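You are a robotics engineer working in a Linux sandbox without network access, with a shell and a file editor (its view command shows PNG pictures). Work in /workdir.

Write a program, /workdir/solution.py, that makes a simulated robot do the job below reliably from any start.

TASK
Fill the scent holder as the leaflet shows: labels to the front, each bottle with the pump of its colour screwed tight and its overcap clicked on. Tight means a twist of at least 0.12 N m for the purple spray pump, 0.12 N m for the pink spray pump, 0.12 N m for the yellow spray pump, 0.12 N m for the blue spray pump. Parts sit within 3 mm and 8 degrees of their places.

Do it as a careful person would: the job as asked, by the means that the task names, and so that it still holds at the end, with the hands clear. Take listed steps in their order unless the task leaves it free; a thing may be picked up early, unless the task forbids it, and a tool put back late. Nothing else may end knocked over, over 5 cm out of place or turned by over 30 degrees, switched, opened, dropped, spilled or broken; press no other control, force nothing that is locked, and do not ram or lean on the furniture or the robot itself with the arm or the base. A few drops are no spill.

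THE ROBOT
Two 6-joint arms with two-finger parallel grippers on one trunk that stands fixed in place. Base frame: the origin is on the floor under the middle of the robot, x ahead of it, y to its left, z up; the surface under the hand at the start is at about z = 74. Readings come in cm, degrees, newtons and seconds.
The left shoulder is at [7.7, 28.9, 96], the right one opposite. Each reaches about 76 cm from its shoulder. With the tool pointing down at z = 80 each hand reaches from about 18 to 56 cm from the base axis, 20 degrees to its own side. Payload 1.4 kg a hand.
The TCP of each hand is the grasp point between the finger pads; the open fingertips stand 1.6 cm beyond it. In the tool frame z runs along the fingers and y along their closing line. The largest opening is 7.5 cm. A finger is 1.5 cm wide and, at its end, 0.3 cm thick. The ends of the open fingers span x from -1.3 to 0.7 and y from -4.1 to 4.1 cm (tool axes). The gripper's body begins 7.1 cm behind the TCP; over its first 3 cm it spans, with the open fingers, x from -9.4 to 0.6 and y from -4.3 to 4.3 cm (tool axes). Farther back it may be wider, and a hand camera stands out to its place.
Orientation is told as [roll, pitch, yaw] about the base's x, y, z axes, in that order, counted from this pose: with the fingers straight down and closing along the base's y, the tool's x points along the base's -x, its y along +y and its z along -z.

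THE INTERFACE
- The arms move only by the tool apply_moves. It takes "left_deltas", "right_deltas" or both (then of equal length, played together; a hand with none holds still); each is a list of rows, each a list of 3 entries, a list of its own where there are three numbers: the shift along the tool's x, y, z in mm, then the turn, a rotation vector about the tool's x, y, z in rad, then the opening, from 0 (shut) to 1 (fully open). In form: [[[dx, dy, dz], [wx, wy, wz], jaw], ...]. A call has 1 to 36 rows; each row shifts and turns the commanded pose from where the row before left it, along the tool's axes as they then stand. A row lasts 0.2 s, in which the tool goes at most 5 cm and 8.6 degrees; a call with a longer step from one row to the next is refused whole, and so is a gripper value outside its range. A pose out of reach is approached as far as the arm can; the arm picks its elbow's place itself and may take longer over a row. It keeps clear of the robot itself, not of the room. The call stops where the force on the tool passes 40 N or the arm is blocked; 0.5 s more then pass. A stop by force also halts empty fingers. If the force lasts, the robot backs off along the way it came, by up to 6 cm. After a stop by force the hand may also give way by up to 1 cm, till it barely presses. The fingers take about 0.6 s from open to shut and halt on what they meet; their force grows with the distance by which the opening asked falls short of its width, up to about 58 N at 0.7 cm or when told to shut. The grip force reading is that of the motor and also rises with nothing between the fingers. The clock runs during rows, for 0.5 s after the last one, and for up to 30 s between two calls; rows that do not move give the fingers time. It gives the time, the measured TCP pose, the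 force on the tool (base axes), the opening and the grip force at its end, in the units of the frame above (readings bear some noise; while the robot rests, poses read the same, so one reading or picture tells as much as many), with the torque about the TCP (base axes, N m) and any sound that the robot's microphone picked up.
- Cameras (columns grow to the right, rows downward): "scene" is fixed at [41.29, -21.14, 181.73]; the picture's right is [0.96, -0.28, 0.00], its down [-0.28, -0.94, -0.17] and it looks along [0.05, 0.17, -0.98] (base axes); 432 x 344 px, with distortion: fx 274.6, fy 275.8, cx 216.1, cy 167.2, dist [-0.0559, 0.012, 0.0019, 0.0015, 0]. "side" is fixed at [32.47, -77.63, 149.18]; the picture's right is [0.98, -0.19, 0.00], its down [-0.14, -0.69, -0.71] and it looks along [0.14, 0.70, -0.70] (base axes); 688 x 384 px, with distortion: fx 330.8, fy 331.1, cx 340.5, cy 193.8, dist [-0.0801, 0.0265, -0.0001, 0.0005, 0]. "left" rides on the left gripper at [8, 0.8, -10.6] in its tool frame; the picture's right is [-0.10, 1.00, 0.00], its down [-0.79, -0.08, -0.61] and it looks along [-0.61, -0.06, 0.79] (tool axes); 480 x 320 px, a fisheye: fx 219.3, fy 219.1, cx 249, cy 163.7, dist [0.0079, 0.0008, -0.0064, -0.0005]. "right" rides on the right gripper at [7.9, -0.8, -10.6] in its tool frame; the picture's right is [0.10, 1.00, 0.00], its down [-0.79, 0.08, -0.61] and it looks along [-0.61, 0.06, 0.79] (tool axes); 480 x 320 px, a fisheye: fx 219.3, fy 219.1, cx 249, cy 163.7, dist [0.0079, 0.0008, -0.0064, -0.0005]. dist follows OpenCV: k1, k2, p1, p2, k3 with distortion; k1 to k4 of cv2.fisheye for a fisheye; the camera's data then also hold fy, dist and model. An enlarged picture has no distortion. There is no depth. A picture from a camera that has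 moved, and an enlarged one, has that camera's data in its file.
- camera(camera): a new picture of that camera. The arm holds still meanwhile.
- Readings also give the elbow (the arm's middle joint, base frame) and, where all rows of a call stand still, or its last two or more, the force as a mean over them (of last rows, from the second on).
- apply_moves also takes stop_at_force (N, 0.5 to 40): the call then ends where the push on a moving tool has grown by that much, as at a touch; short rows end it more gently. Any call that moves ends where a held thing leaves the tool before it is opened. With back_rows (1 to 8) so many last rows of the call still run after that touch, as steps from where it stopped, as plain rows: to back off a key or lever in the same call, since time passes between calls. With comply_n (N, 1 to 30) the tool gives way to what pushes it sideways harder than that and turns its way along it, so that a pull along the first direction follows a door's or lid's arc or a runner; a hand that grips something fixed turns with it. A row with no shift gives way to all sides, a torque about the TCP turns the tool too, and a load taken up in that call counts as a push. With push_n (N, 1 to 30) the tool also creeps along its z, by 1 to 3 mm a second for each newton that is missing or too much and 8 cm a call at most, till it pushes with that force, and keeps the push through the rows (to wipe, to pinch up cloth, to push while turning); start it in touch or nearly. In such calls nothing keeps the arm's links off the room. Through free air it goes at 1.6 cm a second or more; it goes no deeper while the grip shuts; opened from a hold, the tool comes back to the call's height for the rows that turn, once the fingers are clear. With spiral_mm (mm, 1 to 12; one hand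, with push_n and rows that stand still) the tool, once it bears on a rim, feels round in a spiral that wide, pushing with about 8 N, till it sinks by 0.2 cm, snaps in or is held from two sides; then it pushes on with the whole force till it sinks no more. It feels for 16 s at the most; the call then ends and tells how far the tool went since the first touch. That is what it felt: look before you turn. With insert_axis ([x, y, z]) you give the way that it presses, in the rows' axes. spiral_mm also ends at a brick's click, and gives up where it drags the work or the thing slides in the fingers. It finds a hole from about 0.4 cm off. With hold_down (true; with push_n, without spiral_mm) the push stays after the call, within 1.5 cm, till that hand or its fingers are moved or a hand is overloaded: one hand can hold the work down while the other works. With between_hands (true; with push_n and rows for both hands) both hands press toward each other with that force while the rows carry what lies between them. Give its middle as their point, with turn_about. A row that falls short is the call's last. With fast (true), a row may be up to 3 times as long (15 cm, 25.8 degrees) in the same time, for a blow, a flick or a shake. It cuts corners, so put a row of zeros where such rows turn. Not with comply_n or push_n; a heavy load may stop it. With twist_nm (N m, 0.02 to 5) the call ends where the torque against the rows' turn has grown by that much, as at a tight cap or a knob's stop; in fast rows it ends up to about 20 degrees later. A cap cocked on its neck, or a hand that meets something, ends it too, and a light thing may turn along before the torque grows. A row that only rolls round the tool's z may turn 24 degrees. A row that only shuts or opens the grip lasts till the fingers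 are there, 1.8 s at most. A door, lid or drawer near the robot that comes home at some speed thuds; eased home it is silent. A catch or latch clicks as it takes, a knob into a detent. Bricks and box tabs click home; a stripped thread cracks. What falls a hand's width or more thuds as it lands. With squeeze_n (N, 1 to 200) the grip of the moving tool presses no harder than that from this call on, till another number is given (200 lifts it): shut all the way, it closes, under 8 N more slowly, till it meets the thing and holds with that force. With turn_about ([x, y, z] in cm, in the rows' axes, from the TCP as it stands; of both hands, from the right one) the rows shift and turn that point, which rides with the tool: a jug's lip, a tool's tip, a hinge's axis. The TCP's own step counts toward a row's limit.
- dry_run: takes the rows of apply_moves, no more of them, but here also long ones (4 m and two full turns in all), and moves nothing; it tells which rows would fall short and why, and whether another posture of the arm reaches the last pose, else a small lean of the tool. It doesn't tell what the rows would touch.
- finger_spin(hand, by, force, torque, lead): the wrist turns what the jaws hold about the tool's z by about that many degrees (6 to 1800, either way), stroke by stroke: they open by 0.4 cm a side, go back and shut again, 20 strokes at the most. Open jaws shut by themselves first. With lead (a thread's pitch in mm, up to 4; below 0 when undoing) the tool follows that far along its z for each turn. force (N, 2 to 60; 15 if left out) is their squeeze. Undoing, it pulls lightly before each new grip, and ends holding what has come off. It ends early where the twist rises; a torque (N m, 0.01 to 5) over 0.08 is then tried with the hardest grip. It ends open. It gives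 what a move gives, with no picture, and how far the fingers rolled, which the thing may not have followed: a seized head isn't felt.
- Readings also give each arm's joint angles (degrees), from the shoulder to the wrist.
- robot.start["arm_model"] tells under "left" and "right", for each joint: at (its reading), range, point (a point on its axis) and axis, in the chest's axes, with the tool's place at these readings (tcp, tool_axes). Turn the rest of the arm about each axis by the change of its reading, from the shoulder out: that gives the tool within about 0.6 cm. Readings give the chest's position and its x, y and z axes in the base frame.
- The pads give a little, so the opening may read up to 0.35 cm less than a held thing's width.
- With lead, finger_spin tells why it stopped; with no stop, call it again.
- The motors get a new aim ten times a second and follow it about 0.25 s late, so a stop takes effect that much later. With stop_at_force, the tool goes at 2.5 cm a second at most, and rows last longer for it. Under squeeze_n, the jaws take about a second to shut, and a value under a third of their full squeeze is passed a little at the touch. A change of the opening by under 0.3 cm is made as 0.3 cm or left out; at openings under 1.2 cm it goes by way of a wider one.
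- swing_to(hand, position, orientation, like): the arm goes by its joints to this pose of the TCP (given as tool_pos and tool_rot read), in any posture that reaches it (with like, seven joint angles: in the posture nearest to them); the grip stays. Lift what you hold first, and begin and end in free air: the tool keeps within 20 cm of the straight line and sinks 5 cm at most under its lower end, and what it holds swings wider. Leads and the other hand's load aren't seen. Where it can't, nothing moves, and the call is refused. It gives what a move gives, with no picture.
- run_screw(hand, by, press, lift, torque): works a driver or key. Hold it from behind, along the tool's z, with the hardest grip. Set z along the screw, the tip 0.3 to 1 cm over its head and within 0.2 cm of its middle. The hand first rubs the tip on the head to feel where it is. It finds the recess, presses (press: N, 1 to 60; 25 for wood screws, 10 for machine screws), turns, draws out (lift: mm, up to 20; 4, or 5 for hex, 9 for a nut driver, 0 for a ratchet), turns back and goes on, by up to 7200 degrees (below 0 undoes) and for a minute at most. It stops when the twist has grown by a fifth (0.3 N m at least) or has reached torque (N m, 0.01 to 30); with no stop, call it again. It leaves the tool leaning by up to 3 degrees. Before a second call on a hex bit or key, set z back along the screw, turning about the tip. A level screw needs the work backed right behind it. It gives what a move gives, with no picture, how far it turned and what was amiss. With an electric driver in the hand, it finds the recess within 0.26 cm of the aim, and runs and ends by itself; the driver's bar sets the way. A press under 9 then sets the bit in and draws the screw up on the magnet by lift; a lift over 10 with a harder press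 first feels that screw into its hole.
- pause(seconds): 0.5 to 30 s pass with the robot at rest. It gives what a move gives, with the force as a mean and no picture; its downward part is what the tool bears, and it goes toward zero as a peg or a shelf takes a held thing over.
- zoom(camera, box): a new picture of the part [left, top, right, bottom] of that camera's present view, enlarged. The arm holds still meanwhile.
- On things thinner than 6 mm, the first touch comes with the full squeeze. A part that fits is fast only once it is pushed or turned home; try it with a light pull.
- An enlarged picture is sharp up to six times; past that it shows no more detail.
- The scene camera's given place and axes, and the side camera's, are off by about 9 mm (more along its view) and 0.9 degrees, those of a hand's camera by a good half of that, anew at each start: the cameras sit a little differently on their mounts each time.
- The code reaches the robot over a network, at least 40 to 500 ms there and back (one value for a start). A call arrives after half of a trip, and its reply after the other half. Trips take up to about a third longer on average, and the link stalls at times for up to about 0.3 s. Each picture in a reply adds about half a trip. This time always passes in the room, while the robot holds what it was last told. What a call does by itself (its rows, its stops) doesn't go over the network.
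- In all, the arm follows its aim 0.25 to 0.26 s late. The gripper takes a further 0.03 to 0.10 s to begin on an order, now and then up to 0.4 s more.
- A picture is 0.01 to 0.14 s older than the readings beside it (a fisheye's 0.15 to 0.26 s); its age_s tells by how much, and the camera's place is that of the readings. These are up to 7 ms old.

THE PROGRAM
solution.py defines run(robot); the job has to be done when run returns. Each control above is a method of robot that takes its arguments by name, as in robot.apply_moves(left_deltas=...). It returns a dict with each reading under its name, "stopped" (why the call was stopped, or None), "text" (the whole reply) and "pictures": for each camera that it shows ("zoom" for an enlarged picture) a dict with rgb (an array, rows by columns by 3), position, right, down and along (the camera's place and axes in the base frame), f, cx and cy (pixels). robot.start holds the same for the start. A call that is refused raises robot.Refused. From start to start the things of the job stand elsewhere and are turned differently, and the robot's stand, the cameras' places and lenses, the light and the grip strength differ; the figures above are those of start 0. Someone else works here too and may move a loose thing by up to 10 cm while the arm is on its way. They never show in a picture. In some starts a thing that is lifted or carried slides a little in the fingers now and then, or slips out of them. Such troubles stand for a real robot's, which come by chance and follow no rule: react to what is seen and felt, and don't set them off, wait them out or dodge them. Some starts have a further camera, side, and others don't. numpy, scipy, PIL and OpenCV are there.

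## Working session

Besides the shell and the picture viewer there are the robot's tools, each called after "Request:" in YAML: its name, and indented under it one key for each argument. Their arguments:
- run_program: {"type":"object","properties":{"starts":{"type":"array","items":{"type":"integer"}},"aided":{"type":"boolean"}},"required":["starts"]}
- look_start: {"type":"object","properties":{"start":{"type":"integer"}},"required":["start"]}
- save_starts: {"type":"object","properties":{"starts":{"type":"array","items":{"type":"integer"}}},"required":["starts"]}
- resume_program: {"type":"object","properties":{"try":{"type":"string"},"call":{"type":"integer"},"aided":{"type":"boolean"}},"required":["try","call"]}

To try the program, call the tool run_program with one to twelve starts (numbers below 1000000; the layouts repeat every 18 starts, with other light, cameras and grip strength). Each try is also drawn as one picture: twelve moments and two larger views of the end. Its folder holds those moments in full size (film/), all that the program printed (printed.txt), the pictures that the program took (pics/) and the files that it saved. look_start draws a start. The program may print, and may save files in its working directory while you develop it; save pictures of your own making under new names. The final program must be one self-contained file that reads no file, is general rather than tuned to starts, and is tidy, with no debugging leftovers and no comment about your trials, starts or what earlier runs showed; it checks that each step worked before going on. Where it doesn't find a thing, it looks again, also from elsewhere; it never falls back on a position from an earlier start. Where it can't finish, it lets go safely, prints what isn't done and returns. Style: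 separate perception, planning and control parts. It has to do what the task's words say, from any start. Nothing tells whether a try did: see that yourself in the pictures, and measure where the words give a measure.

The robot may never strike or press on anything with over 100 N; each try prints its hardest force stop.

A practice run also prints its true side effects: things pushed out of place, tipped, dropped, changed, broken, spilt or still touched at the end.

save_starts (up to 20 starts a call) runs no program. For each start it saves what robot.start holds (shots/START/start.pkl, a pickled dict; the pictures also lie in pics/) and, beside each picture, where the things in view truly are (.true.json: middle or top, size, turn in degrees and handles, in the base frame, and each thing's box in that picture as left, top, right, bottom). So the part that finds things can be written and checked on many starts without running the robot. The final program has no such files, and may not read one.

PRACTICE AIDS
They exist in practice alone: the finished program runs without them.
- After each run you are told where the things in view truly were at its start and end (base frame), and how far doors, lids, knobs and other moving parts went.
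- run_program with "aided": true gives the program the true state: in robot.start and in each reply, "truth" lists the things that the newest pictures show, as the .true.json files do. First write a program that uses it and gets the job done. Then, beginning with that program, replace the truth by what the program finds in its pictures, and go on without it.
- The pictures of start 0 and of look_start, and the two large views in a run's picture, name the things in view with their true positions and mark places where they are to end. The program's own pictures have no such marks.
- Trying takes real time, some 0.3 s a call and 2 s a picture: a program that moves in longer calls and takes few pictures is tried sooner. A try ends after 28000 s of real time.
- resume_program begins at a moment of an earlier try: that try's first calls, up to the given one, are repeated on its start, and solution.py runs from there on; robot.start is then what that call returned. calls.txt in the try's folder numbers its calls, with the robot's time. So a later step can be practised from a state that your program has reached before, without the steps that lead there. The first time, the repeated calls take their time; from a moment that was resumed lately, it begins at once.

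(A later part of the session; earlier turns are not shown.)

```bash
cd /workdir/dev && ls && wc -l src/* && cat src/1_geometry.py
```

```text
_all.py
base0.py
base1.py
build.py
bundle.py
cam.py
camtrue.pkl
dbg.py
kin.py
kinerr.pkl
lib.py
m.png
m1.png
mont.py
ov.sh
sfit.py
shapefit.py
shapes.py
src
t1.py
t10.py
t11.py
t12.py
t13.py
t14.py
t15.py
t2.py
t3.py
t4.py
t5.py
t6.py
t7.py
t8.py
t9.py
vis.py
x1.py
x2.py
x3.py
  352 src/1_geometry.py
  572 src/2_perception.py
  222 src/3_planning.py
  159 src/4_control.py
  240 src/5_job.py
 1545 total
"""Fill the scent holder: the bottles first, then their pumps, then their overcaps.

Lengths are in cm and angles in degrees, except joint angles and twists (radians).
Poses are 4 x 4 matrices in the base frame.

Parts of the file: geometry, perception, planning, control, and the job itself.
"""
import itertools
from collections import namedtuple
from functools import cached_property, lru_cache

import cv2
import numpy as np
from scipy.ndimage import maximum_filter1d
from scipy.optimize import least_squares
from scipy.spatial import ConvexHull
from scipy.spatial.transform import Rotation

# ======================================================================================
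# Geometry
# ======================================================================================

TABLE = 74.0
HANDS = ("left", "right")
COLOURS = ("purple", "pink", "yellow", "blue")
UP = np.array([0.0, 0.0, 1.0])
TOOL_DOWN = np.diag([-1.0, 1.0, -1.0])
FULL_OPENING = 7.5

BOTTLE_HALF, SHOULDER, BOTTLE_HEIGHT, NECK_RADIUS = 2.1, 7.78, 9.8, 0.975
COLLAR_RADIUS, COLLAR_HEIGHT, PUMP_HEIGHT, TUBE_LENGTH = 1.35, 1.5, 4.0, 6.8
PUMP_SEAT = 8.5
CAP_RADIUS, CAP_HEIGHT = 1.25, 3.0
HOLDER_HALF, HOLDER_HEIGHT, POCKET_FLOOR = (3.6, 14.6), 2.95, 0.8
POCKETS = (10.8, 3.6, -3.6, -10.8)
STAND_HALF, STAND_HEIGHT = (11.0, 2.8), 7.4
STAND_SLOTS = (-8.4, -2.8, 2.8, 8.4)


class Setback(Exception):
    """A step did not go as planned; the scene has to be looked at again."""


def pose(rotation=None, position=(0, 0, 0)):
    out = np.eye(4)
    out[:3, 3] = position
    if rotation is not None:
        out[:3, :3] = rotation
    return out


def shift(x=0.0, y=0.0, z=0.0):
    return pose(None, (x, y, z))


def inverse(T):
    return pose(T[:3, :3].T, -T[:3, :3].T @ T[:3, 3])


def apply(T, points):
    return np.asarray(points, float) @ T[:3, :3].T + T[:3, 3]


def turn(axes, *angles):
    """A pose that only turns, about the named moving axes."""
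    return pose(Rotation.from_euler(axes, angles if len(axes) > 1 else angles[0],
                                    degrees=True).as_matrix())


def from_twist(x):
    return pose(Rotation.from_rotvec(x[3:]).as_matrix(), x[:3])


def to_twist(T):
    return np.r_[T[:3, 3], Rotation.from_matrix(T[:3, :3]).as_rotvec()]


def adjoint(T):
    """Carries a twist given in the frame T over into T's parent frame."""
    rotation = T[:3, :3]
    return np.block([[rotation, np.cross(T[:3, 3], rotation.T).T], [np.zeros((3, 3)), rotation]])


def yaw_of(T):
    return np.degrees(np.arctan2(T[1, 0], T[0, 0]))


def lean_of(T):
    return np.degrees(np.arccos(np.clip(T[2, 2], -1, 1)))


def wrap(angle, period=360.0):
    return (angle + period / 2) % period - period / 2


def distance(A, B):
    return np.linalg.norm(A[:3, 3] - B[:3, 3])


def standing(x, y, yaw=0.0, z=TABLE):
    return shift(x, y, z) @ turn("Z", yaw)


def tool_pose(position, heading, lean):
    """The tool with a level closing line, its fingers leaning toward `heading`."""
    return shift(*position) @ turn("ZY", heading, -lean) @ pose(TOOL_DOWN)


class Solid:
    """A convex piece of a thing. With `facing` it is a flat mark seen from one side."""

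    def __init__(self, points, paint, facing=None):
        self.points = np.asarray(points, float)
        self.paint = paint
        self.facing = None if facing is None else np.array(facing, float)
        self.middle = self.points.mean(0)
        self.radius = np.linalg.norm(self.points - self.middle, axis=1).max()

    @cached_property
    def planes(self):
        if len(self.points) <= 12:
            return np.unique(ConvexHull(self.points).equations.round(4), axis=0)
        normals = np.vstack([lathe((1, 0), steps=16), UP, -UP])
        return np.c_[normals, -(self.points @ normals.T).max(0)]

    def gap(self, points):
        """How far these points lie outside the solid, at the least."""
        return (points @ self.planes[:, :3].T + self.planes[:, 3]).max(-1)

    def entry(self, eye, points, margin=0.0):
        """How far along each sight line (1 at its point) the solid begins; inf if missed."""
        start = self.planes[:, :3] @ eye + self.planes[:, 3] - margin
        slope = (points - eye) @ self.planes[:, :3].T
        t = -start / np.where(slope == 0, 1e-12, slope)
        near = np.where(slope < 0, t, -np.inf).max(1)
        far = np.where(slope >= 0, t, np.inf).min(1)
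        return np.where((near < far) & (far > 0), near, np.inf)


def lathe(*profile, steps=32):
    a = np.arange(steps) * 2 * np.pi / steps
    return np.vstack([np.c_[r * np.cos(a), r * np.sin(a), np.full(steps, z)] for r, z in profile])


def rounded_square(half_x, half_y, radius, z):
    a = np.linspace(0, np.pi / 2, 4)
    return np.vstack([np.c_[sx * (half_x - radius + radius * np.cos(a)),
                            sy * (half_y - radius + radius * np.sin(a)), np.full(4, z)]
                      for sx in (-1, 1) for sy in (-1, 1)])


def corners(xs, ys, zs):
    return np.array(list(itertools.product(xs, ys, zs)), float)


@lru_cache(None)
def bottle_shape(colour, label=False):
    r = 0.5
    body = [rounded_square(*[BOTTLE_HALF - r + r * np.sin(a)] * 2, r * np.sin(a) + 1e-3, z)
            for a in np.linspace(0, np.pi / 2, 4)
            for z in (r - r * np.cos(a), SHOULDER - r + r * np.cos(a))]
    shape = [Solid(np.vstack(body), colour),
             Solid(lathe((NECK_RADIUS, SHOULDER), (NECK_RADIUS, BOTTLE_HEIGHT)), colour),
             Solid(lathe((0.68, BOTTLE_HEIGHT)), "hole", UP)]
    if label:
        shape.append(Solid(corners((-1.605, 1.605), [-BOTTLE_HALF - 0.02], (2.98, 6.8)), "white",
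                           (0, -1, 0)))
    return tuple(shape)


@lru_cache(None)
def pump_shape(colour):
    return (Solid(lathe((COLLAR_RADIUS, 0), (COLLAR_RADIUS, COLLAR_HEIGHT - 0.1),
                        (COLLAR_RADIUS - 0.1, COLLAR_HEIGHT)), colour),
            Solid(lathe((0.9, COLLAR_HEIGHT), (0.9, 2.3), steps=16), None),
            Solid(lathe((0.7, 2.78), (0.7, PUMP_HEIGHT - 0.08), (0.62, PUMP_HEIGHT)), "any"))


@lru_cache(None)
def cap_shape(colour):
    return (Solid(lathe((CAP_RADIUS, 0), (CAP_RADIUS, CAP_HEIGHT - 0.12),
                        (CAP_RADIUS - 0.12, CAP_HEIGHT)), colour),)


@lru_cache(None)
def holder_shape(plates=()):
    shape = [Solid(np.vstack([rounded_square(*np.subtract(HOLDER_HALF, inset), 0.42, z)
                              for inset, z in ((0.07, 0), (0, 0.15), (0, HOLDER_HEIGHT))]), "wood")]
    shape += [Solid(corners((-2.22, 2.22), (y - 2.22, y + 2.22), [HOLDER_HEIGHT]), "hole", UP)
              for y in POCKETS]
    shape += [Solid(corners([-HOLDER_HALF[0]], (y - 2.9, y + 2.9), (0.475, 2.48)), colour,
                    (-1, 0, 0)) for y, colour in zip(POCKETS, plates)]
    return tuple(shape)


@lru_cache(None)
def stand_shape():
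    return (Solid(np.vstack([rounded_square(*STAND_HALF, 0.25, z) for z in (0, STAND_HEIGHT)]),
                  "wood"),)


@lru_cache(None)
def leaflet_shape():
    board = np.vstack([corners([0], (-21, 21), [0]), corners([14.8], (-21, 21), [26.4])])
    return (Solid(np.vstack([board, board + [0.3, 0, 0]]), "print"),
            Solid(np.vstack([board + [0.5, 0, 0], corners([19.3], (-21, 21), [0])]), None))


def squeezed(shape, direction, ratio):
    """The shape as it gives way between the fingers."""
    squeeze = np.eye(3) - (1 - ratio) * np.outer(direction, direction)
    return tuple(Solid(solid.points @ squeeze, solid.paint, solid.facing) for solid in shape)


# Sections of one finger in the tool frame: z, x from and to, y from and to beyond the pad.
FINGER = ((1.6, -0.57, 0.6, 0.01, 0.31), (-0.55, -2.3, 0.6, 0.03, 0.62),
          (-4.0, -5.6, 0.6, 0.29, 1.97), (-5.6, -8.0, 0.6, 0.3, 2.7))


@lru_cache(64)
def finger_shape(opening, sections=len(FINGER)):
    shape = []
    for side in (1, -1):
        cuts = [corners((x0, x1), side * (opening / 2 + np.array([y0, y1])), [z])
                for z, x0, x1, y0, y1 in FINGER[:sections]]
        shape += [Solid(np.vstack(pair), "dark") for pair in zip(cuts, cuts[1:])]
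    return tuple(shape)


class Chain:
    """The joints of one arm as the motors read them."""

    MOVING = [0, 1, 3, 4, 5, 6]

    def __init__(self, start, hand):
        model = start["arm_model"][hand]
        chest = pose(np.array(start["chest axes"]).T, start["chest position"])
        self.at = np.radians(np.array(model["at"])[self.MOVING])
        self.limits = np.radians(np.array(model["range"])[self.MOVING]).T
        axes = np.array(model["axis"])[self.MOVING] @ chest[:3, :3].T
        self.axes = axes / np.linalg.norm(axes, axis=1, keepdims=True)
        self.points = apply(chest, np.array(model["point"])[self.MOVING])
        tool = chest @ pose(np.array(model["tool_axes"]).T, model["tcp"])
        self.tool = pose(Rotation.from_matrix(tool[:3, :3]).as_matrix(), tool[:3, 3])
        along = (self.points[4] - self.points[5]) @ self.axes[5]
        self.wrist = self.points[5] + along * self.axes[5]

    def spin(self, joint, angles):
        return Rotation.from_rotvec(np.outer(angles, self.axes[joint])).as_matrix()

    def forward(self, q):
        """Tool poses, joint points and joint axes for rows of joint angles."""
        q = np.atleast_2d(q)
        frame = np.tile(np.eye(4), (len(q), 1, 1))
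        points, axes = [], []
        for j, point in enumerate(self.points):
            points.append(frame[:, :3, :3] @ point + frame[:, :3, 3])
            axes.append(frame[:, :3, :3] @ self.axes[j])
            step = np.tile(np.eye(4), (len(q), 1, 1))
            step[:, :3, :3] = self.spin(j, q[:, j] - self.at[j])
            step[:, :3, 3] = point - step[:, :3, :3] @ point
            frame = frame @ step
        return frame @ self.tool, np.stack(points, 1), np.stack(axes, 1)

    def jacobian(self, q, point):
        """Speed of `point` (cm) and of the tool's turning for each joint."""
        _, points, axes = self.forward(q)
        return np.vstack([np.cross(axes[0], point - points[0]).T, axes[0].T])

    def angle(self, joint, start, end):
        axis = self.axes[joint]
        return np.arctan2(np.cross(start, end) @ axis,
                          (start * end).sum(-1) - (start @ axis) * (end @ axis))

    def inverse(self, poses):
        """Joint angles with the elbow up for rows of poses; nan where out of reach."""
        poses = np.reshape(poses, (-1, 4, 4))
        p, across = self.points, self.axes[1]
        motion = poses @ inverse(self.tool)
        wrist = motion[:, :3, :3] @ self.wrist + motion[:, :3, 3]
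        base = self.angle(0, self.wrist - p[0], wrist - p[0])
        undo = self.spin(0, -base)
        wrist = p[0] + np.einsum("nij,nj->ni", undo, wrist - p[0])
        rest = undo @ motion[:, :3, :3]
        roll_axis = rest @ self.axes[5]
        sense = np.sign(np.cross(self.axes[4], self.axes[5]) @ across)
        swing = sense * (np.arcsin(np.clip(roll_axis @ across, -1, 1))
                         - np.arcsin(self.axes[5] @ across))
        pitch = self.angle(1, self.spin(4, swing) @ self.axes[5], roll_axis)
        rest = self.spin(4, -swing) @ self.spin(1, -pitch) @ rest
        roll = self.angle(5, across, rest @ across)
        goal = wrist - self.spin(1, pitch) @ (self.wrist - p[3]) - p[1]
        upper, fore = p[2] - p[1], p[3] - p[2]
        upper, fore, goal = (v - np.multiply.outer(v @ across, across) for v in (upper, fore, goal))
        cosine = (((goal ** 2).sum(1) - upper @ upper - fore @ fore)
                  / (2 * np.linalg.norm(upper) * np.linalg.norm(fore)))
        elbow = np.arccos(np.clip(cosine, -1, 1)) - self.angle(2, upper, fore)
        shoulder = self.angle(1, upper + self.spin(2, elbow) @ fore, goal)
        q = self.at + np.c_[base, shoulder, elbow, pitch - shoulder - elbow, swing, roll]
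        middle = self.limits.mean(0)
        q = middle + wrap(q - middle, 2 * np.pi)
        q[np.abs(cosine) > 1] = np.nan
        return q


class ArmModel:
    """Where hand and camera truly are: the chain, with joint offsets, sag and camera mount."""

    SPREAD = np.r_[np.radians([1, 1.5, 1.5, 3, 3, 3]), np.radians([0.8, 0.8, 0.8]), [0.4] * 3,
                   [0.5] * 3, np.radians([0.5] * 3)]

    def __init__(self, start, hand):
        self.chain = Chain(start, hand)
        self.errors = np.zeros(len(self.SPREAD))
        self.given_mount = inverse(read_pose(start, hand)) @ camera_pose(start["pictures"][hand])

    def true_joints(self, q):
        tool, points, _ = self.chain.forward(q)
        lever = np.linalg.norm(tool[:, None, :2, 3] - points[:, 1:4, :2], axis=2)
        true = np.atleast_2d(q) + self.errors[:6]
        true[:, 1:4] += self.errors[6:9] * (lever - [45, 28, 12]) / 25
        return true

    def tools(self, q):
        return shift(*self.errors[9:12]) @ self.chain.forward(self.true_joints(q))[0]

    def tool(self, q):
        return self.tools(q)[0]

    @property
    def mount(self):
        return self.given_mount @ from_twist(self.errors[12:])

    def joints(self, poses):
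        """Motor angles that truly bring the tool to these poses; nan where out of reach."""
        true = self.chain.inverse(shift(*-self.errors[9:12]) @ poses)
        q = np.nan_to_num(true)
        for _ in range(3):
            q = q - (self.true_joints(q) - np.nan_to_num(true))
        return np.where(np.isnan(true), np.nan, q)


def read_pose(reading, hand):
    rotation = Rotation.from_euler("xyz", reading[hand + "_tool_rot"], degrees=True).as_matrix()
    return pose(rotation @ TOOL_DOWN, reading[hand + "_tool_pos"])


def camera_pose(data):
    axes = np.array([data["right"], data["down"], data["along"]], float).T
    return pose(Rotation.from_matrix(axes).as_matrix(), data["position"])
```

```bash
cd /workdir/dev && cat src/2_perception.py
```

```text
# ======================================================================================
# Perception
# ======================================================================================

TABLE_COLOUR = np.array([0.66, 0.64, 0.54])
# Hue, its tolerance and the least saturation of each paint.
PAINTS = {"purple": (272, 28, 0.16), "pink": (345, 20, 0.18), "yellow": (48.5, 9, 0.38),
          "blue": (211, 9, 0.42), "wood": (27, 14, 0.32)}

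Body = namedtuple("Body", "shape pose")
Edge = namedtuple("Edge", "points pixels normals paint gloss")
Fit = namedtuple("Fit", "pose score frame information")
Sighting = namedtuple("Sighting", "camera joints of_holder seen frame weight")


def ramp(value, width):
    return np.clip(0.5 + value / width, 0, 1)


class Picture:
    """A white-balanced picture without distortion, with the pose of its camera."""

    def __init__(self, rgb, focal, centre, camera, joints=None):
        self.rgb = cv2.GaussianBlur(np.float32(rgb), (0, 0), 0.7)
        self.focal, self.centre = focal, np.array(centre)
        self.camera, self.joints = camera, joints
        self.size = np.array(rgb.shape[1::-1])
        self.masks = {}

    @property
    def eye(self):
        return self.camera[:3, 3]

    @cached_property
    def hsv(self):
        return cv2.split(cv2.cvtColor(cv2.GaussianBlur(self.rgb, (0, 0), 0.8), cv2.COLOR_RGB2HSV))

    def local(self, points):
        return (points - self.eye) @ self.camera[:3, :3]

    def pixels(self, points):
        local = self.local(points)
        return self.centre + self.focal * local[..., :2] / np.maximum(local[..., 2:], 0.5)

    def holds(self, pixels, margin=1):
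        return ((pixels > margin) & (pixels < self.size - 1 - margin)).all(-1)

    def read(self, image, pixels):
        x, y = np.moveaxis(np.clip(pixels + 0.5, 0, self.size - 1).astype(int), -1, 0)
        return image[y, x]

    def mask(self, paint):
        """How much each pixel looks like this paint, from 0 to 1."""
        if paint not in self.masks:
            hue, saturation, value = self.hsv
            if paint in PAINTS:
                middle, width, least = PAINTS[paint]
                mask = (ramp(width - abs(wrap(hue - middle)), 0.6 * width)
                        * ramp(saturation - least, 0.14) * ramp(value - 0.07, 0.05))
            elif paint == "white":
                mask = ramp(0.17 - saturation, 0.1) * ramp(value - 0.3, 0.1)
            elif paint == "dark":
                mask = ramp(0.3 - value, 0.1) * ramp(0.3 - saturation, 0.15)
            else:
                detail = abs(value - cv2.GaussianBlur(value, (0, 0), 3)) / (value + 0.05)
                mask = (ramp(cv2.blur(np.minimum(detail, 0.1), (15, 15)) - 0.012, 0.016)
                        * ramp(0.25 - saturation, 0.15) * ramp(value - 0.3, 0.1))
                mask = cv2.dilate(mask, np.ones((25, 25)))
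                mask = cv2.dilate(cv2.erode(mask, np.ones((91, 91))), np.ones((51, 51)))
            self.masks[paint] = np.float32(mask)
        return self.masks[paint]


def in_line(eye, points, bodies):
    """The solids, with their poses, that lie near a sight line to these points."""
    lines = (points - eye) / np.linalg.norm(points - eye, axis=1, keepdims=True)
    for body in bodies:
        for solid in body.shape:
            toward = apply(body.pose, solid.middle) - eye
            aside = toward @ toward - (lines @ toward).max(initial=0) ** 2
            if solid.facing is None and aside < (solid.radius + 0.6) ** 2:
                yield solid, body.pose


def hidden(eye, points, bodies, margin=0.1):
    """Which of these points lie behind one of the bodies."""
    out = np.zeros(len(points), bool)
    for solid, T in in_line(eye, points, bodies):
        back = inverse(T)
        out |= solid.entry(apply(back, eye), apply(back, points), margin) < 0.995
    return out


class Cameras:
    """Takes pictures, and gives each the camera's calibrated pose."""

    def __init__(self, robot, calibration):
        self.robot, self.calibration = robot, calibration
        self.lenses = robot.start["pictures"]
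        self.gains = {name: self.white_balance(name) for name in self.lenses}

    def size(self, name):
        return np.array(self.lenses[name]["rgb"].shape[1::-1])

    def lens_pixels(self, name, camera, points):
        """Where points fall in the camera's own, distorted picture."""
        lens, local = self.lenses[name], apply(inverse(camera), points)
        k = lens["dist"]
        radius = np.hypot(local[:, 0], local[:, 1]) + 1e-9
        angle = np.arctan2(radius, local[:, 2])
        if lens["model"] == "fisheye":
            bent = angle * np.polyval([*k[::-1], 1], np.minimum(angle, 1.3) ** 2)
        else:
            slope = np.tan(np.minimum(angle, 1.1))
            bent = slope * (1 + k[0] * slope ** 2 + k[1] * slope ** 4)
        return [lens["cx"], lens["cy"]] + local[:, :2] * (lens["f"] * bent / radius)[:, None]

    def white_balance(self, name):
        lens = self.lenses[name]
        table = corners(np.arange(28, 62), np.arange(-50, 50), [TABLE])
        pixels = self.lens_pixels(name, camera_pose(lens), table).round().astype(int)
        x, y = pixels[((pixels > 0) & (pixels < self.size(name))).all(1)].T
        colours = lens["rgb"][y, x].astype(float)
        bright = colours[colours.sum(1) >= np.percentile(colours.sum(1), 45)]
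        return TABLE_COLOUR / np.median(bright, 0)

    def zoom(self, name, low, high):
        box = [float(v) for v in (*low, *high)]
        data = self.robot.zoom(camera=name, box=box)["pictures"]["zoom"]
        joints = None
        if name in HANDS:
            model = self.calibration.models[name]
            joints = model.chain.inverse(camera_pose(data) @ inverse(model.given_mount))[0]
        return Picture(data["rgb"] * self.gains[name], data["f"], (data["cx"], data["cy"]),
                       self.calibration.camera(name, joints), joints)

    def close_up(self, name, camera, points):
        """An enlarged picture of these points, or of as many as are in view."""
        size = self.size(name)
        pixels = np.clip(self.lens_pixels(name, camera, points), 0, size)
        aspect = size.min() if name in HANDS else size
        span = np.clip((np.ptp(pixels, axis=0) + 8) / aspect, 0.25 if name in HANDS else 0.17, 1)
        span = span.max() * aspect
        low = np.clip((pixels.min(0) + pixels.max(0) - span) / 2, 0, size - span)
        return self.zoom(name, low, low + span)

    def overview(self, name):
        """A wide picture; that of a fixed camera is pieced together from enlarged ones."""
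        size = self.size(name)
        if name in HANDS:
            low = (size - size.min()) / 2
            return self.zoom(name, low, size - low)
        focal, centre, span = 3 * self.lenses[name]["f"], 1.5 * size, size * 0.355
        canvas = np.zeros((*(3 * size[::-1]), 3), np.float32)
        for place in itertools.product((0, 0.5, 1), repeat=2):
            low = place * (size - span)
            tile = self.zoom(name, low, low + span)
            scale = focal / tile.focal
            warp = np.c_[scale * np.eye(2), centre - scale * tile.centre]
            cv2.warpAffine(tile.rgb, warp, canvas.shape[1::-1], canvas,
                           borderMode=cv2.BORDER_TRANSPARENT)
        return Picture(canvas, focal, centre, tile.camera)


def silhouette(picture, points, spacing, margin):
    """Points along the outline of a convex solid, with the outward normals in the picture."""
    depth = picture.local(points)[:, 2]
    pixels = picture.pixels(points)
    first = cv2.convexHull(np.float32(pixels), returnPoints=False).ravel()
    second = np.roll(first, -1)
    sides = pixels[second] - pixels[first]
    lengths = np.linalg.norm(sides, axis=1) + 1e-9
    ends = np.r_[0, np.cumsum(lengths)]
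    steps = np.arange(spacing / 2, ends[-1], max(spacing, ends[-1] / 1500))
    side = np.searchsorted(ends, steps) - 1
    part = (steps - ends[side]) / lengths[side]
    a, b = first[side], second[side]
    near, far = np.maximum(depth[a], 0.5), np.maximum(depth[b], 0.5)
    part = (part * near / (part * near + (1 - part) * far))[:, None]
    normals = sides[side, ::-1] * [1, -1] / lengths[side, None]
    normals *= np.sign(((pixels[a] - pixels[first].mean(0)) * normals).sum())
    found = points[a] * (1 - part) + points[b] * part
    keep = picture.holds(picture.pixels(found), margin) & (np.minimum(near, far) > 1)
    return found[keep], normals[keep]


def visible_edges(picture, body, others, spacing=5, margin=4):
    """The parts of the body's outlines that should show in the picture."""
    edges, eye = [], apply(inverse(body.pose), picture.eye)
    for solid in body.shape:
        toward = eye - solid.middle
        flat = solid.facing is not None
        if solid.paint is None or flat and toward @ solid.facing < 0.15 * np.linalg.norm(toward):
            continue
        points, normals = silhouette(picture, apply(body.pose, solid.points), spacing, margin)
        pixel_size = picture.local(points)[:, 2:] / picture.focal
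        outward = 3 * pixel_size * normals @ picture.camera[:3, :2].T
        keep = np.ones(len(points), bool)
        own = Body([other for other in body.shape if other is not solid], body.pose)
        for other, T in in_line(picture.eye, points, [own, *others]):
            back = inverse(T)
            start, is_own = apply(back, picture.eye), T is body.pose
            if flat and is_own:
                keep &= other.entry(start, apply(back, points), -0.05) > 0.995
                continue
            outside, inside = (other.entry(start, apply(back, points + sign * outward),
                                           0.0 if is_own else 0.1) for sign in (1, -1))
            keep &= inside > 0.995
            keep &= outside == np.inf if other.paint == solid.paint else is_own | (outside > 0.99)
        if keep.any():
            gloss = 0.2 / pixel_size.mean() if solid.paint in COLOURS and not flat else 0
            edges.append(Edge(apply(inverse(body.pose), points[keep]),
                              picture.pixels(points[keep]), normals[keep], solid.paint, gloss))
    return edges


def find_edge(picture, edge, reach):
    """Searches across an expected edge: the offsets in pixels, and how sure each is."""
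    fine = 2 if reach <= 6 else 1
    across = np.arange(-reach - 13, reach + 6.01, 1 / fine)
    places = np.float32(edge.pixels[:, None] + edge.normals[:, None] * across[None, :, None])
    along = np.float32(edge.normals[:, None, ::-1] * [1, -1])

    def profile(image):
        return sum(cv2.remap(image, places + step * along, None, cv2.INTER_LINEAR,
                             borderMode=cv2.BORDER_REPLICATE) for step in (-1.2, 0, 1.2)) / 3

    def beside(values, sign):
        return sum(np.roll(values, -sign * step * fine, 1) for step in (2, 3, 4)) / 3

    colours = profile(picture.rgb)
    change = np.roll(colours, -fine, 1) - np.roll(colours, fine, 1)
    strength = np.linalg.norm(change, axis=2)
    if edge.paint == "hole":
        inner, outer = beside(colours.sum(2), -1), beside(colours.sum(2), 1)
        strength = np.maximum(change.sum(2), 0) / 1.7
        weight = np.clip(4 * (outer - inner) / (outer + 0.05), 0, 1)
    elif edge.paint in ("any", "print"):
        weight = np.ones_like(strength)
    else:
        paint = profile(picture.mask(edge.paint))
        inner, band = beside(paint, -1), int(min(edge.gloss, 8) * fine)
        if band > 1:
            inner = 0.4 * inner + 0.6 * maximum_filter1d(inner, band, 1, origin=(band - 1) // 2)
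        weight = np.clip(1.3 * inner, 0, 1) * (1 - 0.85 * beside(paint, 1))
    peak = (strength >= np.roll(strength, 1, 1)) & (strength >= np.roll(strength, -1, 1))
    merit = (np.sqrt(strength) * weight * peak * (abs(across) <= reach)
             * np.exp(-0.5 * (across / (1.2 * reach)) ** 2))
    rows, best = np.arange(len(merit)), np.clip(merit.argmax(1), 1, len(across) - 2)
    before, top, after = (strength[rows, best + step] for step in (-1, 0, 1))
    between = np.clip(0.5 * (before - after) / (before - 2 * top + after - 1e-9), -0.5, 0.5)
    sure = ramp(top - 0.035, 0.04) * ramp(weight[rows, best] - 0.4, 0.5) * (merit[rows, best] > 0)
    return across[best] + between / fine, sure


def fit(picture, body, spread, others=(), reach=0.5, frame=None):
    """Moves a body so that its outlines meet the picture's edges.

    `spread` tells how far it may be off (cm and degrees) in `frame`, by default the base's
    axes at its middle. `reach` (cm) is how far edges are first looked for.
    """
    middle = apply(body.pose, body.shape[0].middle)
    frame = shift(*middle) if frame is None else frame
    anchor = inverse(frame) @ body.pose
    prior = np.diag(np.r_[spread[:3], np.radians(spread[3:])] ** -2.0)
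    first = np.clip(reach * picture.focal / np.linalg.norm(middle - picture.eye), 4, 48)
    x, T = np.zeros(6), body.pose
    for pixels in [first / 2 ** k for k in range(4) if first / 2 ** k > 3.5] + [3, 3]:
        edges = visible_edges(picture, Body(body.shape, T), others)
        if sum(len(edge.points) for edge in edges) < 8:
            return Fit(body.pose, 0.0, frame, np.zeros((6, 6)))
        offsets, sure = np.hstack([find_edge(picture, edge, round(pixels)) for edge in edges])
        points, seen, normals = (np.vstack([edge[k] for edge in edges]) for k in range(3))
        seen = seen + normals * offsets[:, None]
        for step in range(4):
            placed = apply(T, points)
            local = picture.local(placed)
            misses = ((seen - picture.pixels(placed)) * normals).sum(1)
            scale = max(0.7, pixels / (2 + 2 * step))
            weights = sure / (1 + (misses / scale) ** 2) ** 2 / (6 * scale ** 2)
            slope = np.c_[normals, -(normals * local[:, :2]).sum(1) / local[:, 2]]
            slope = slope * picture.focal / local[:, 2:] @ picture.camera[:3, :3].T @ frame[:3, :3]
            jacobian = np.c_[slope, np.cross(apply(inverse(frame), placed) - x[:3], slope)]
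            information = jacobian.T @ (jacobian * weights[:, None])
            x += np.linalg.solve(information + prior, jacobian.T @ (weights * misses) - prior @ x)
            T = frame @ from_twist(x) @ anchor
    score = np.mean(np.minimum(2 * sure, 1) * (abs(misses) < 1.8))
    return Fit(T, score, frame, information)


def screen(picture, paint, bodies):
    """For each pixel, the depth beyond which it tells nothing about a thing of this paint."""
    out = np.full(picture.rgb.shape[:2], np.inf, np.float32)
    layers = []
    for body in bodies:
        for solid in body.shape:
            points = apply(body.pose, solid.points)
            depths = picture.local(points)[:, 2]
            if depths.min() > 1 and (solid.facing is None or solid.paint == paint):
                layers.append((0.0 if solid.paint == paint else float(depths.max()), points))
    for depth, points in sorted(layers, key=lambda layer: -layer[0]):
        cv2.fillConvexPoly(out, cv2.convexHull(np.int32(picture.pixels(points))), depth)
    return out


def coverage(picture, shape, poses, others=()):
    """For each pose: how well the shape's paint fills its outline and ends there."""
    solid = shape[0]
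    middles = poses[:, :3, :3] @ solid.middle + poses[:, :3, 3]
    depths = picture.local(middles)[:, 2]
    scores = np.zeros(len(poses))
    if not (depths > 3).any():
        return scores
    depth = np.median(depths[depths > 3])
    marks = min(3.4, 0.75 * solid.radius) * picture.focal / depth
    band = np.clip(0.1 * solid.radius, 0.3, 1.2) * picture.focal / depth
    mask = picture.mask(solid.paint)
    unmarked = cv2.morphologyEx(mask, cv2.MORPH_CLOSE, np.ones([int(min(marks, 240)) | 1] * 2))
    near_paint = picture.read(cv2.blur(unmarked, (15, 15)), picture.pixels(middles)) > 0.1
    chosen = np.nonzero(near_paint & (depths > 3))[0]
    chosen = chosen[~hidden(picture.eye, middles[chosen], others, -0.5)]
    limit = screen(picture, solid.paint, others)

    # Poses that are turned alike and lie close together share one outline.
    keys = np.c_[poses[chosen, :3, :2].reshape(-1, 6) * 30, middles[chosen] * 6 / depth].round()
    groups = np.unique(keys, axis=0, return_inverse=True)[1].ravel()
    for group in np.unique(groups):
        members = chosen[groups == group]
        typical = Body(shape, poses[members[len(members) // 2]])
        edges = [edge for edge in visible_edges(picture, typical, (), max(1.5 * band, 3), -400)
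                 if edge.paint == solid.paint]
        if not edges:
            continue
        normals = band * np.vstack([edge.normals for edge in edges])
        points = np.vstack([edge.points for edge in edges])
        rim = picture.pixels(points @ poses[members, :3, :3].transpose(0, 2, 1)
                             + poses[members, None, :3, 3])

        def mean(image, pixels):
            shown = picture.holds(pixels) & (picture.read(limit, pixels) > depths[members, None])
            return (picture.read(image, pixels) * shown).sum(1) / (shown.sum(1) + 1e-6), shown.mean(1)

        filled, shown = np.mean([mean(unmarked, rim - k * normals) for k in (0.5, 1, 2)], 0)
        spilled = np.mean([mean(mask, rim + k * normals)[0] for k in (0.4, 1)], 0)
        scores[members] = (filled - spilled) * ramp(shown - 0.35, 0.4)
    return scores


def search(picture, shape, poses, spread, others=(), tries=5):
    """The best fit that begins at one of these poses; its score is 0 if there is none."""
    scores = coverage(picture, shape, poses, others)
    middles = poses[:, :3, :3] @ shape[0].middle + poses[:, :3, 3]
    reach = np.clip(0.1 * shape[0].radius, 0.4, 1.5)
    best = Fit(None, 0.0, None, None)
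    for _ in range(tries):
        if best.score > 0.85 or scores.max(initial=0) < max(0.15, best.score - 0.15):
            break
        k = scores.argmax()
        found = fit(picture, Body(shape, poses[k]), spread, others, reach)
        best = max(best, found._replace(score=found.score ** 0.6 * scores[k] ** 0.4),
                   key=lambda result: result.score)
        alike = np.einsum("nij,ij->n", poses[:, :3, :3], poses[k, :3, :3]) > 2.93
        scores[alike & (np.linalg.norm(middles - middles[k], axis=1) < 1.2 * reach)] = 0
    return best


def grid(xs, ys, yaws=(0,), rest=np.eye(4)):
    """Poses on the table: a thing resting in this way at every place and yaw."""
    turned = np.array([standing(0, 0, yaw) @ rest for yaw in yaws])
    places = corners(xs, ys, [0])
    poses = np.repeat(turned, len(places), 0)
    poses[:, :3, 3] += np.tile(places, (len(turned), 1))
    return poses


def around(T, leeway, yaws=(0,)):
    """Poses near T at the same height, also turned about its own axis."""
    steps = np.linspace(-leeway, leeway, 19)
    poses = np.repeat([T @ turn("Z", yaw) for yaw in yaws], len(steps) ** 2, 0)
    poses[:, :3, 3] += np.tile(corners(steps, steps, [0]), (len(yaws), 1))
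    return poses


def paint_share(picture, points, paint, others):
    """How much these points show the paint, and the share of them that is in sight."""
    pixels = picture.pixels(points)
    shown = picture.holds(pixels) & ~hidden(picture.eye, points, others)
    share = picture.read(picture.mask(paint), pixels[shown]).mean() if shown.any() else 0.0
    return share, shown.mean()


def label_evidence(picture, colour, T, others):
    """For the bottle's four faces, the label's first: above 0 speaks for a label there."""
    evidence = np.zeros(4)
    for k in range(4):
        face = T @ turn("Z", 90 * k) @ shift(y=-BOTTLE_HALF)
        toward = picture.eye - apply(face, (0, 0, 4.5))
        facing = -face[:3, 1] @ toward / np.linalg.norm(toward)
        across = np.linspace(-1.2, 1.2, 7)
        middle = apply(face, corners(across, [0], np.linspace(3.1, 4.9, 7)))
        plain, shown = paint_share(picture, middle, colour, others)
        strips = [paint_share(picture, apply(face, corners(across, [0], heights)), colour, others)
                  for heights in ((2.0, 2.4), (7.0, 7.2))]
        border = min((share for share, seen in strips if seen > 0.4), default=0.0)
        trust = ramp(facing - 0.3, 0.3) * ramp(shown - 0.45, 0.4)
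        evidence[k] = trust * (8 * np.clip(border - plain - 0.2, 0, 0.7) - 5 * ramp(plain - 0.7, 0.3))
    return evidence


def read_plates(picture, holder, others):
    """How much each name plate of the holder shows each colour."""
    shares = np.zeros((len(POCKETS), len(COLOURS)))
    for row, y in zip(shares, POCKETS):
        plate = corners([-HOLDER_HALF[0] - 0.2], y + np.linspace(-2.6, 2.6, 14), (0.6, 1.4, 2.2))
        row[:] = [np.prod(paint_share(picture, apply(holder, plate), colour, others))
                  for colour in COLOURS]
    return shares


class Calibration:
    """Finds the errors of arms and cameras, and the holder's pose, from sightings of both."""

    FIXED_SPREAD = np.r_[0.7, 0.7, 1.2, np.radians([0.7] * 3)]
    ARM_NOISE = np.diag(np.r_[[0.05] * 3, np.radians([0.1] * 3)] ** 2)

    def __init__(self, start):
        self.models = {hand: ArmModel(start, hand) for hand in HANDS}
        self.given = {name: camera_pose(data) for name, data in start["pictures"].items()
                      if name not in HANDS}
        self.errors = {name: np.zeros(6) for name in self.given}
        self.holder = None
        self.sightings = []

    def camera(self, name, joints=None):
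        if name in HANDS:
            return self.models[name].tool(joints) @ self.models[name].mount
        return self.given[name] @ from_twist(self.errors[name])

    def add(self, name, picture, found, of_holder=True):
        """Notes a fit of the holder, or else of the camera's own fingers."""
        back = inverse(picture.camera)
        frame = back @ found.frame
        noise = adjoint(inverse(frame)) @ self.ARM_NOISE @ adjoint(inverse(frame)).T
        spread = 4 * np.linalg.inv(found.information + 1e-3 * np.eye(6))
        weight = np.linalg.cholesky(np.linalg.inv(spread + noise * of_holder)).T
        self.sightings.append(
            Sighting(name, picture.joints, of_holder, back @ found.pose, frame, weight))

    def sighting_cameras(self):
        cameras = {name: itertools.repeat(self.camera(name)) for name in self.given}
        for hand, model in self.models.items():
            joints = [sight.joints for sight in self.sightings if sight.camera == hand]
            cameras[hand] = iter(model.tools(joints) @ model.mount if joints else ())
        return [next(cameras[sight.camera]) for sight in self.sightings]

    def solve(self):
        first = np.r_[self.holder[:2, 3], yaw_of(self.holder)]
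        parts = [self.models[hand].errors for hand in HANDS] + list(self.errors.values())
        spreads = np.hstack([ArmModel.SPREAD] * 2 + [self.FIXED_SPREAD] * len(self.errors))
        ends = np.cumsum([len(part) for part in parts])

        def misses(x):
            for part, values in zip(parts, np.split(x[3:] * spreads, ends)):
                part[:] = values
            self.holder = standing(*x[:3])
            out = [x[3:]]
            for sight, camera in zip(self.sightings, self.sighting_cameras()):
                expected = (inverse(camera) @ self.holder if sight.of_holder
                            else inverse(self.models[sight.camera].mount))
                miss = sight.weight @ to_twist(
                    inverse(sight.frame) @ expected @ inverse(sight.seen) @ sight.frame)
                out.append(miss / (1 + miss @ miss / 25) ** 0.25)
            return np.hstack(out)

        start = np.r_[first, np.hstack(parts) / spreads]
        misses(least_squares(misses, start, max_nfev=8, xtol=1e-4).x)


class Thing:
    """A thing on the table. Its pose is None as long as it is not found."""

    def __init__(self, kind, colour=None):
        self.kind, self.colour = kind, colour
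        self.pose = None
        self.done = False
        self.label_odds = np.zeros(4)

    def __str__(self):
        return f"{self.colour} {self.kind}" if self.colour else self.kind

    @property
    def shape(self):
        if self.kind == "bottle":
            return bottle_shape(self.colour, self.label_known)
        if self.colour:
            return {"pump": pump_shape, "cap": cap_shape}[self.kind](self.colour)
        return {"holder": holder_shape, "leaflet": leaflet_shape, "stand": stand_shape}[self.kind]()

    @property
    def middle(self):
        return apply(self.pose, self.shape[0].middle)

    @property
    def label_known(self):
        return bool(self.label_odds[0] - self.label_odds[1:].max() > 3)

    def note_label(self, picture, others):
        """Weighs what the picture shows, and turns the pose to the likeliest label face."""
        odds = self.label_odds + label_evidence(picture, self.colour, self.pose, others)
        best = int(odds.argmax())
        self.label_odds = np.roll(np.clip(odds, -8, 8), -best)
        self.pose = self.pose @ turn("Z", 90 * best)


class Scene:
    """All things of the job, and where each belongs."""

    ON_TABLE = (2, 2, 0.1, 0.3, 0.3, 15)
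    NEAR_BY = (2, 2, 0.4, 0.7, 0.7, 15)
    FOUND = 0.25

    def __init__(self):
        self.holder, self.leaflet, self.stand = Thing("holder"), Thing("leaflet"), Thing("stand")
        self.bottles, self.pumps, self.caps = (
            {colour: Thing(kind, colour) for colour in COLOURS} for kind in ("bottle", "pump", "cap"))
        self.things = [self.holder, self.leaflet, self.stand, *self.bottles.values(),
                       *self.pumps.values(), *self.caps.values()]
        self.order = None

    def bodies(self, *but):
        return [Body(thing.shape, thing.pose) for thing in self.things
                if thing.pose is not None and thing not in but]

    def goal(self, thing):
        """Where the thing ends, as far as the things under it tell."""
        if thing.kind == "bottle":
            pocket = shift(0, POCKETS[self.order.index(thing.colour)], POCKET_FLOOR)
            return self.holder.pose @ pocket @ turn("Z", -90)
        if thing.kind == "pump":
            return self.bottles[thing.colour].pose @ shift(z=PUMP_SEAT)
        return self.pumps[thing.colour].pose @ shift(z=COLLAR_HEIGHT)

    def possible_poses(self, thing):
        """Every pose in which the thing may be found."""
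        if thing is self.holder:
            return grid(np.arange(34, 64.0), np.arange(-22, 22.0), np.arange(-16, 17, 4))
        if thing is self.leaflet:
            return grid(np.arange(52, 86, 1.5), np.arange(-36, 36, 2), np.arange(-40, 41, 5))
        if thing is self.stand:
            return grid(np.arange(28, 78.0), np.arange(-62, 30.0), np.arange(0, 180, 8))
        if thing.kind == "pump":
            if self.stand.pose is None:
                return np.zeros((0, 4, 4))
            return self.stand.pose @ grid(np.arange(-10.4, 10.5, 0.4), (-0.4, 0, 0.4),
                                          rest=shift(z=STAND_HEIGHT - TABLE))
        if thing.kind == "bottle":
            return grid(np.arange(24, 82, 0.7), np.arange(-62, 62, 0.7), np.arange(0, 90, 18))
        return grid(np.arange(24, 82, 0.5), np.arange(-62, 62, 0.5))

    def survey(self, picture, hands=()):
        """Searches the picture for all things that are not found yet."""
        for thing in self.things:
            if thing.pose is None:
                found = search(picture, thing.shape, self.possible_poses(thing), self.ON_TABLE,
                               [*self.bodies(), *hands])
                if found.score > self.FOUND:
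                    thing.pose = found.pose

    def missing(self):
        return [thing for thing in self.things if thing.pose is None]
```

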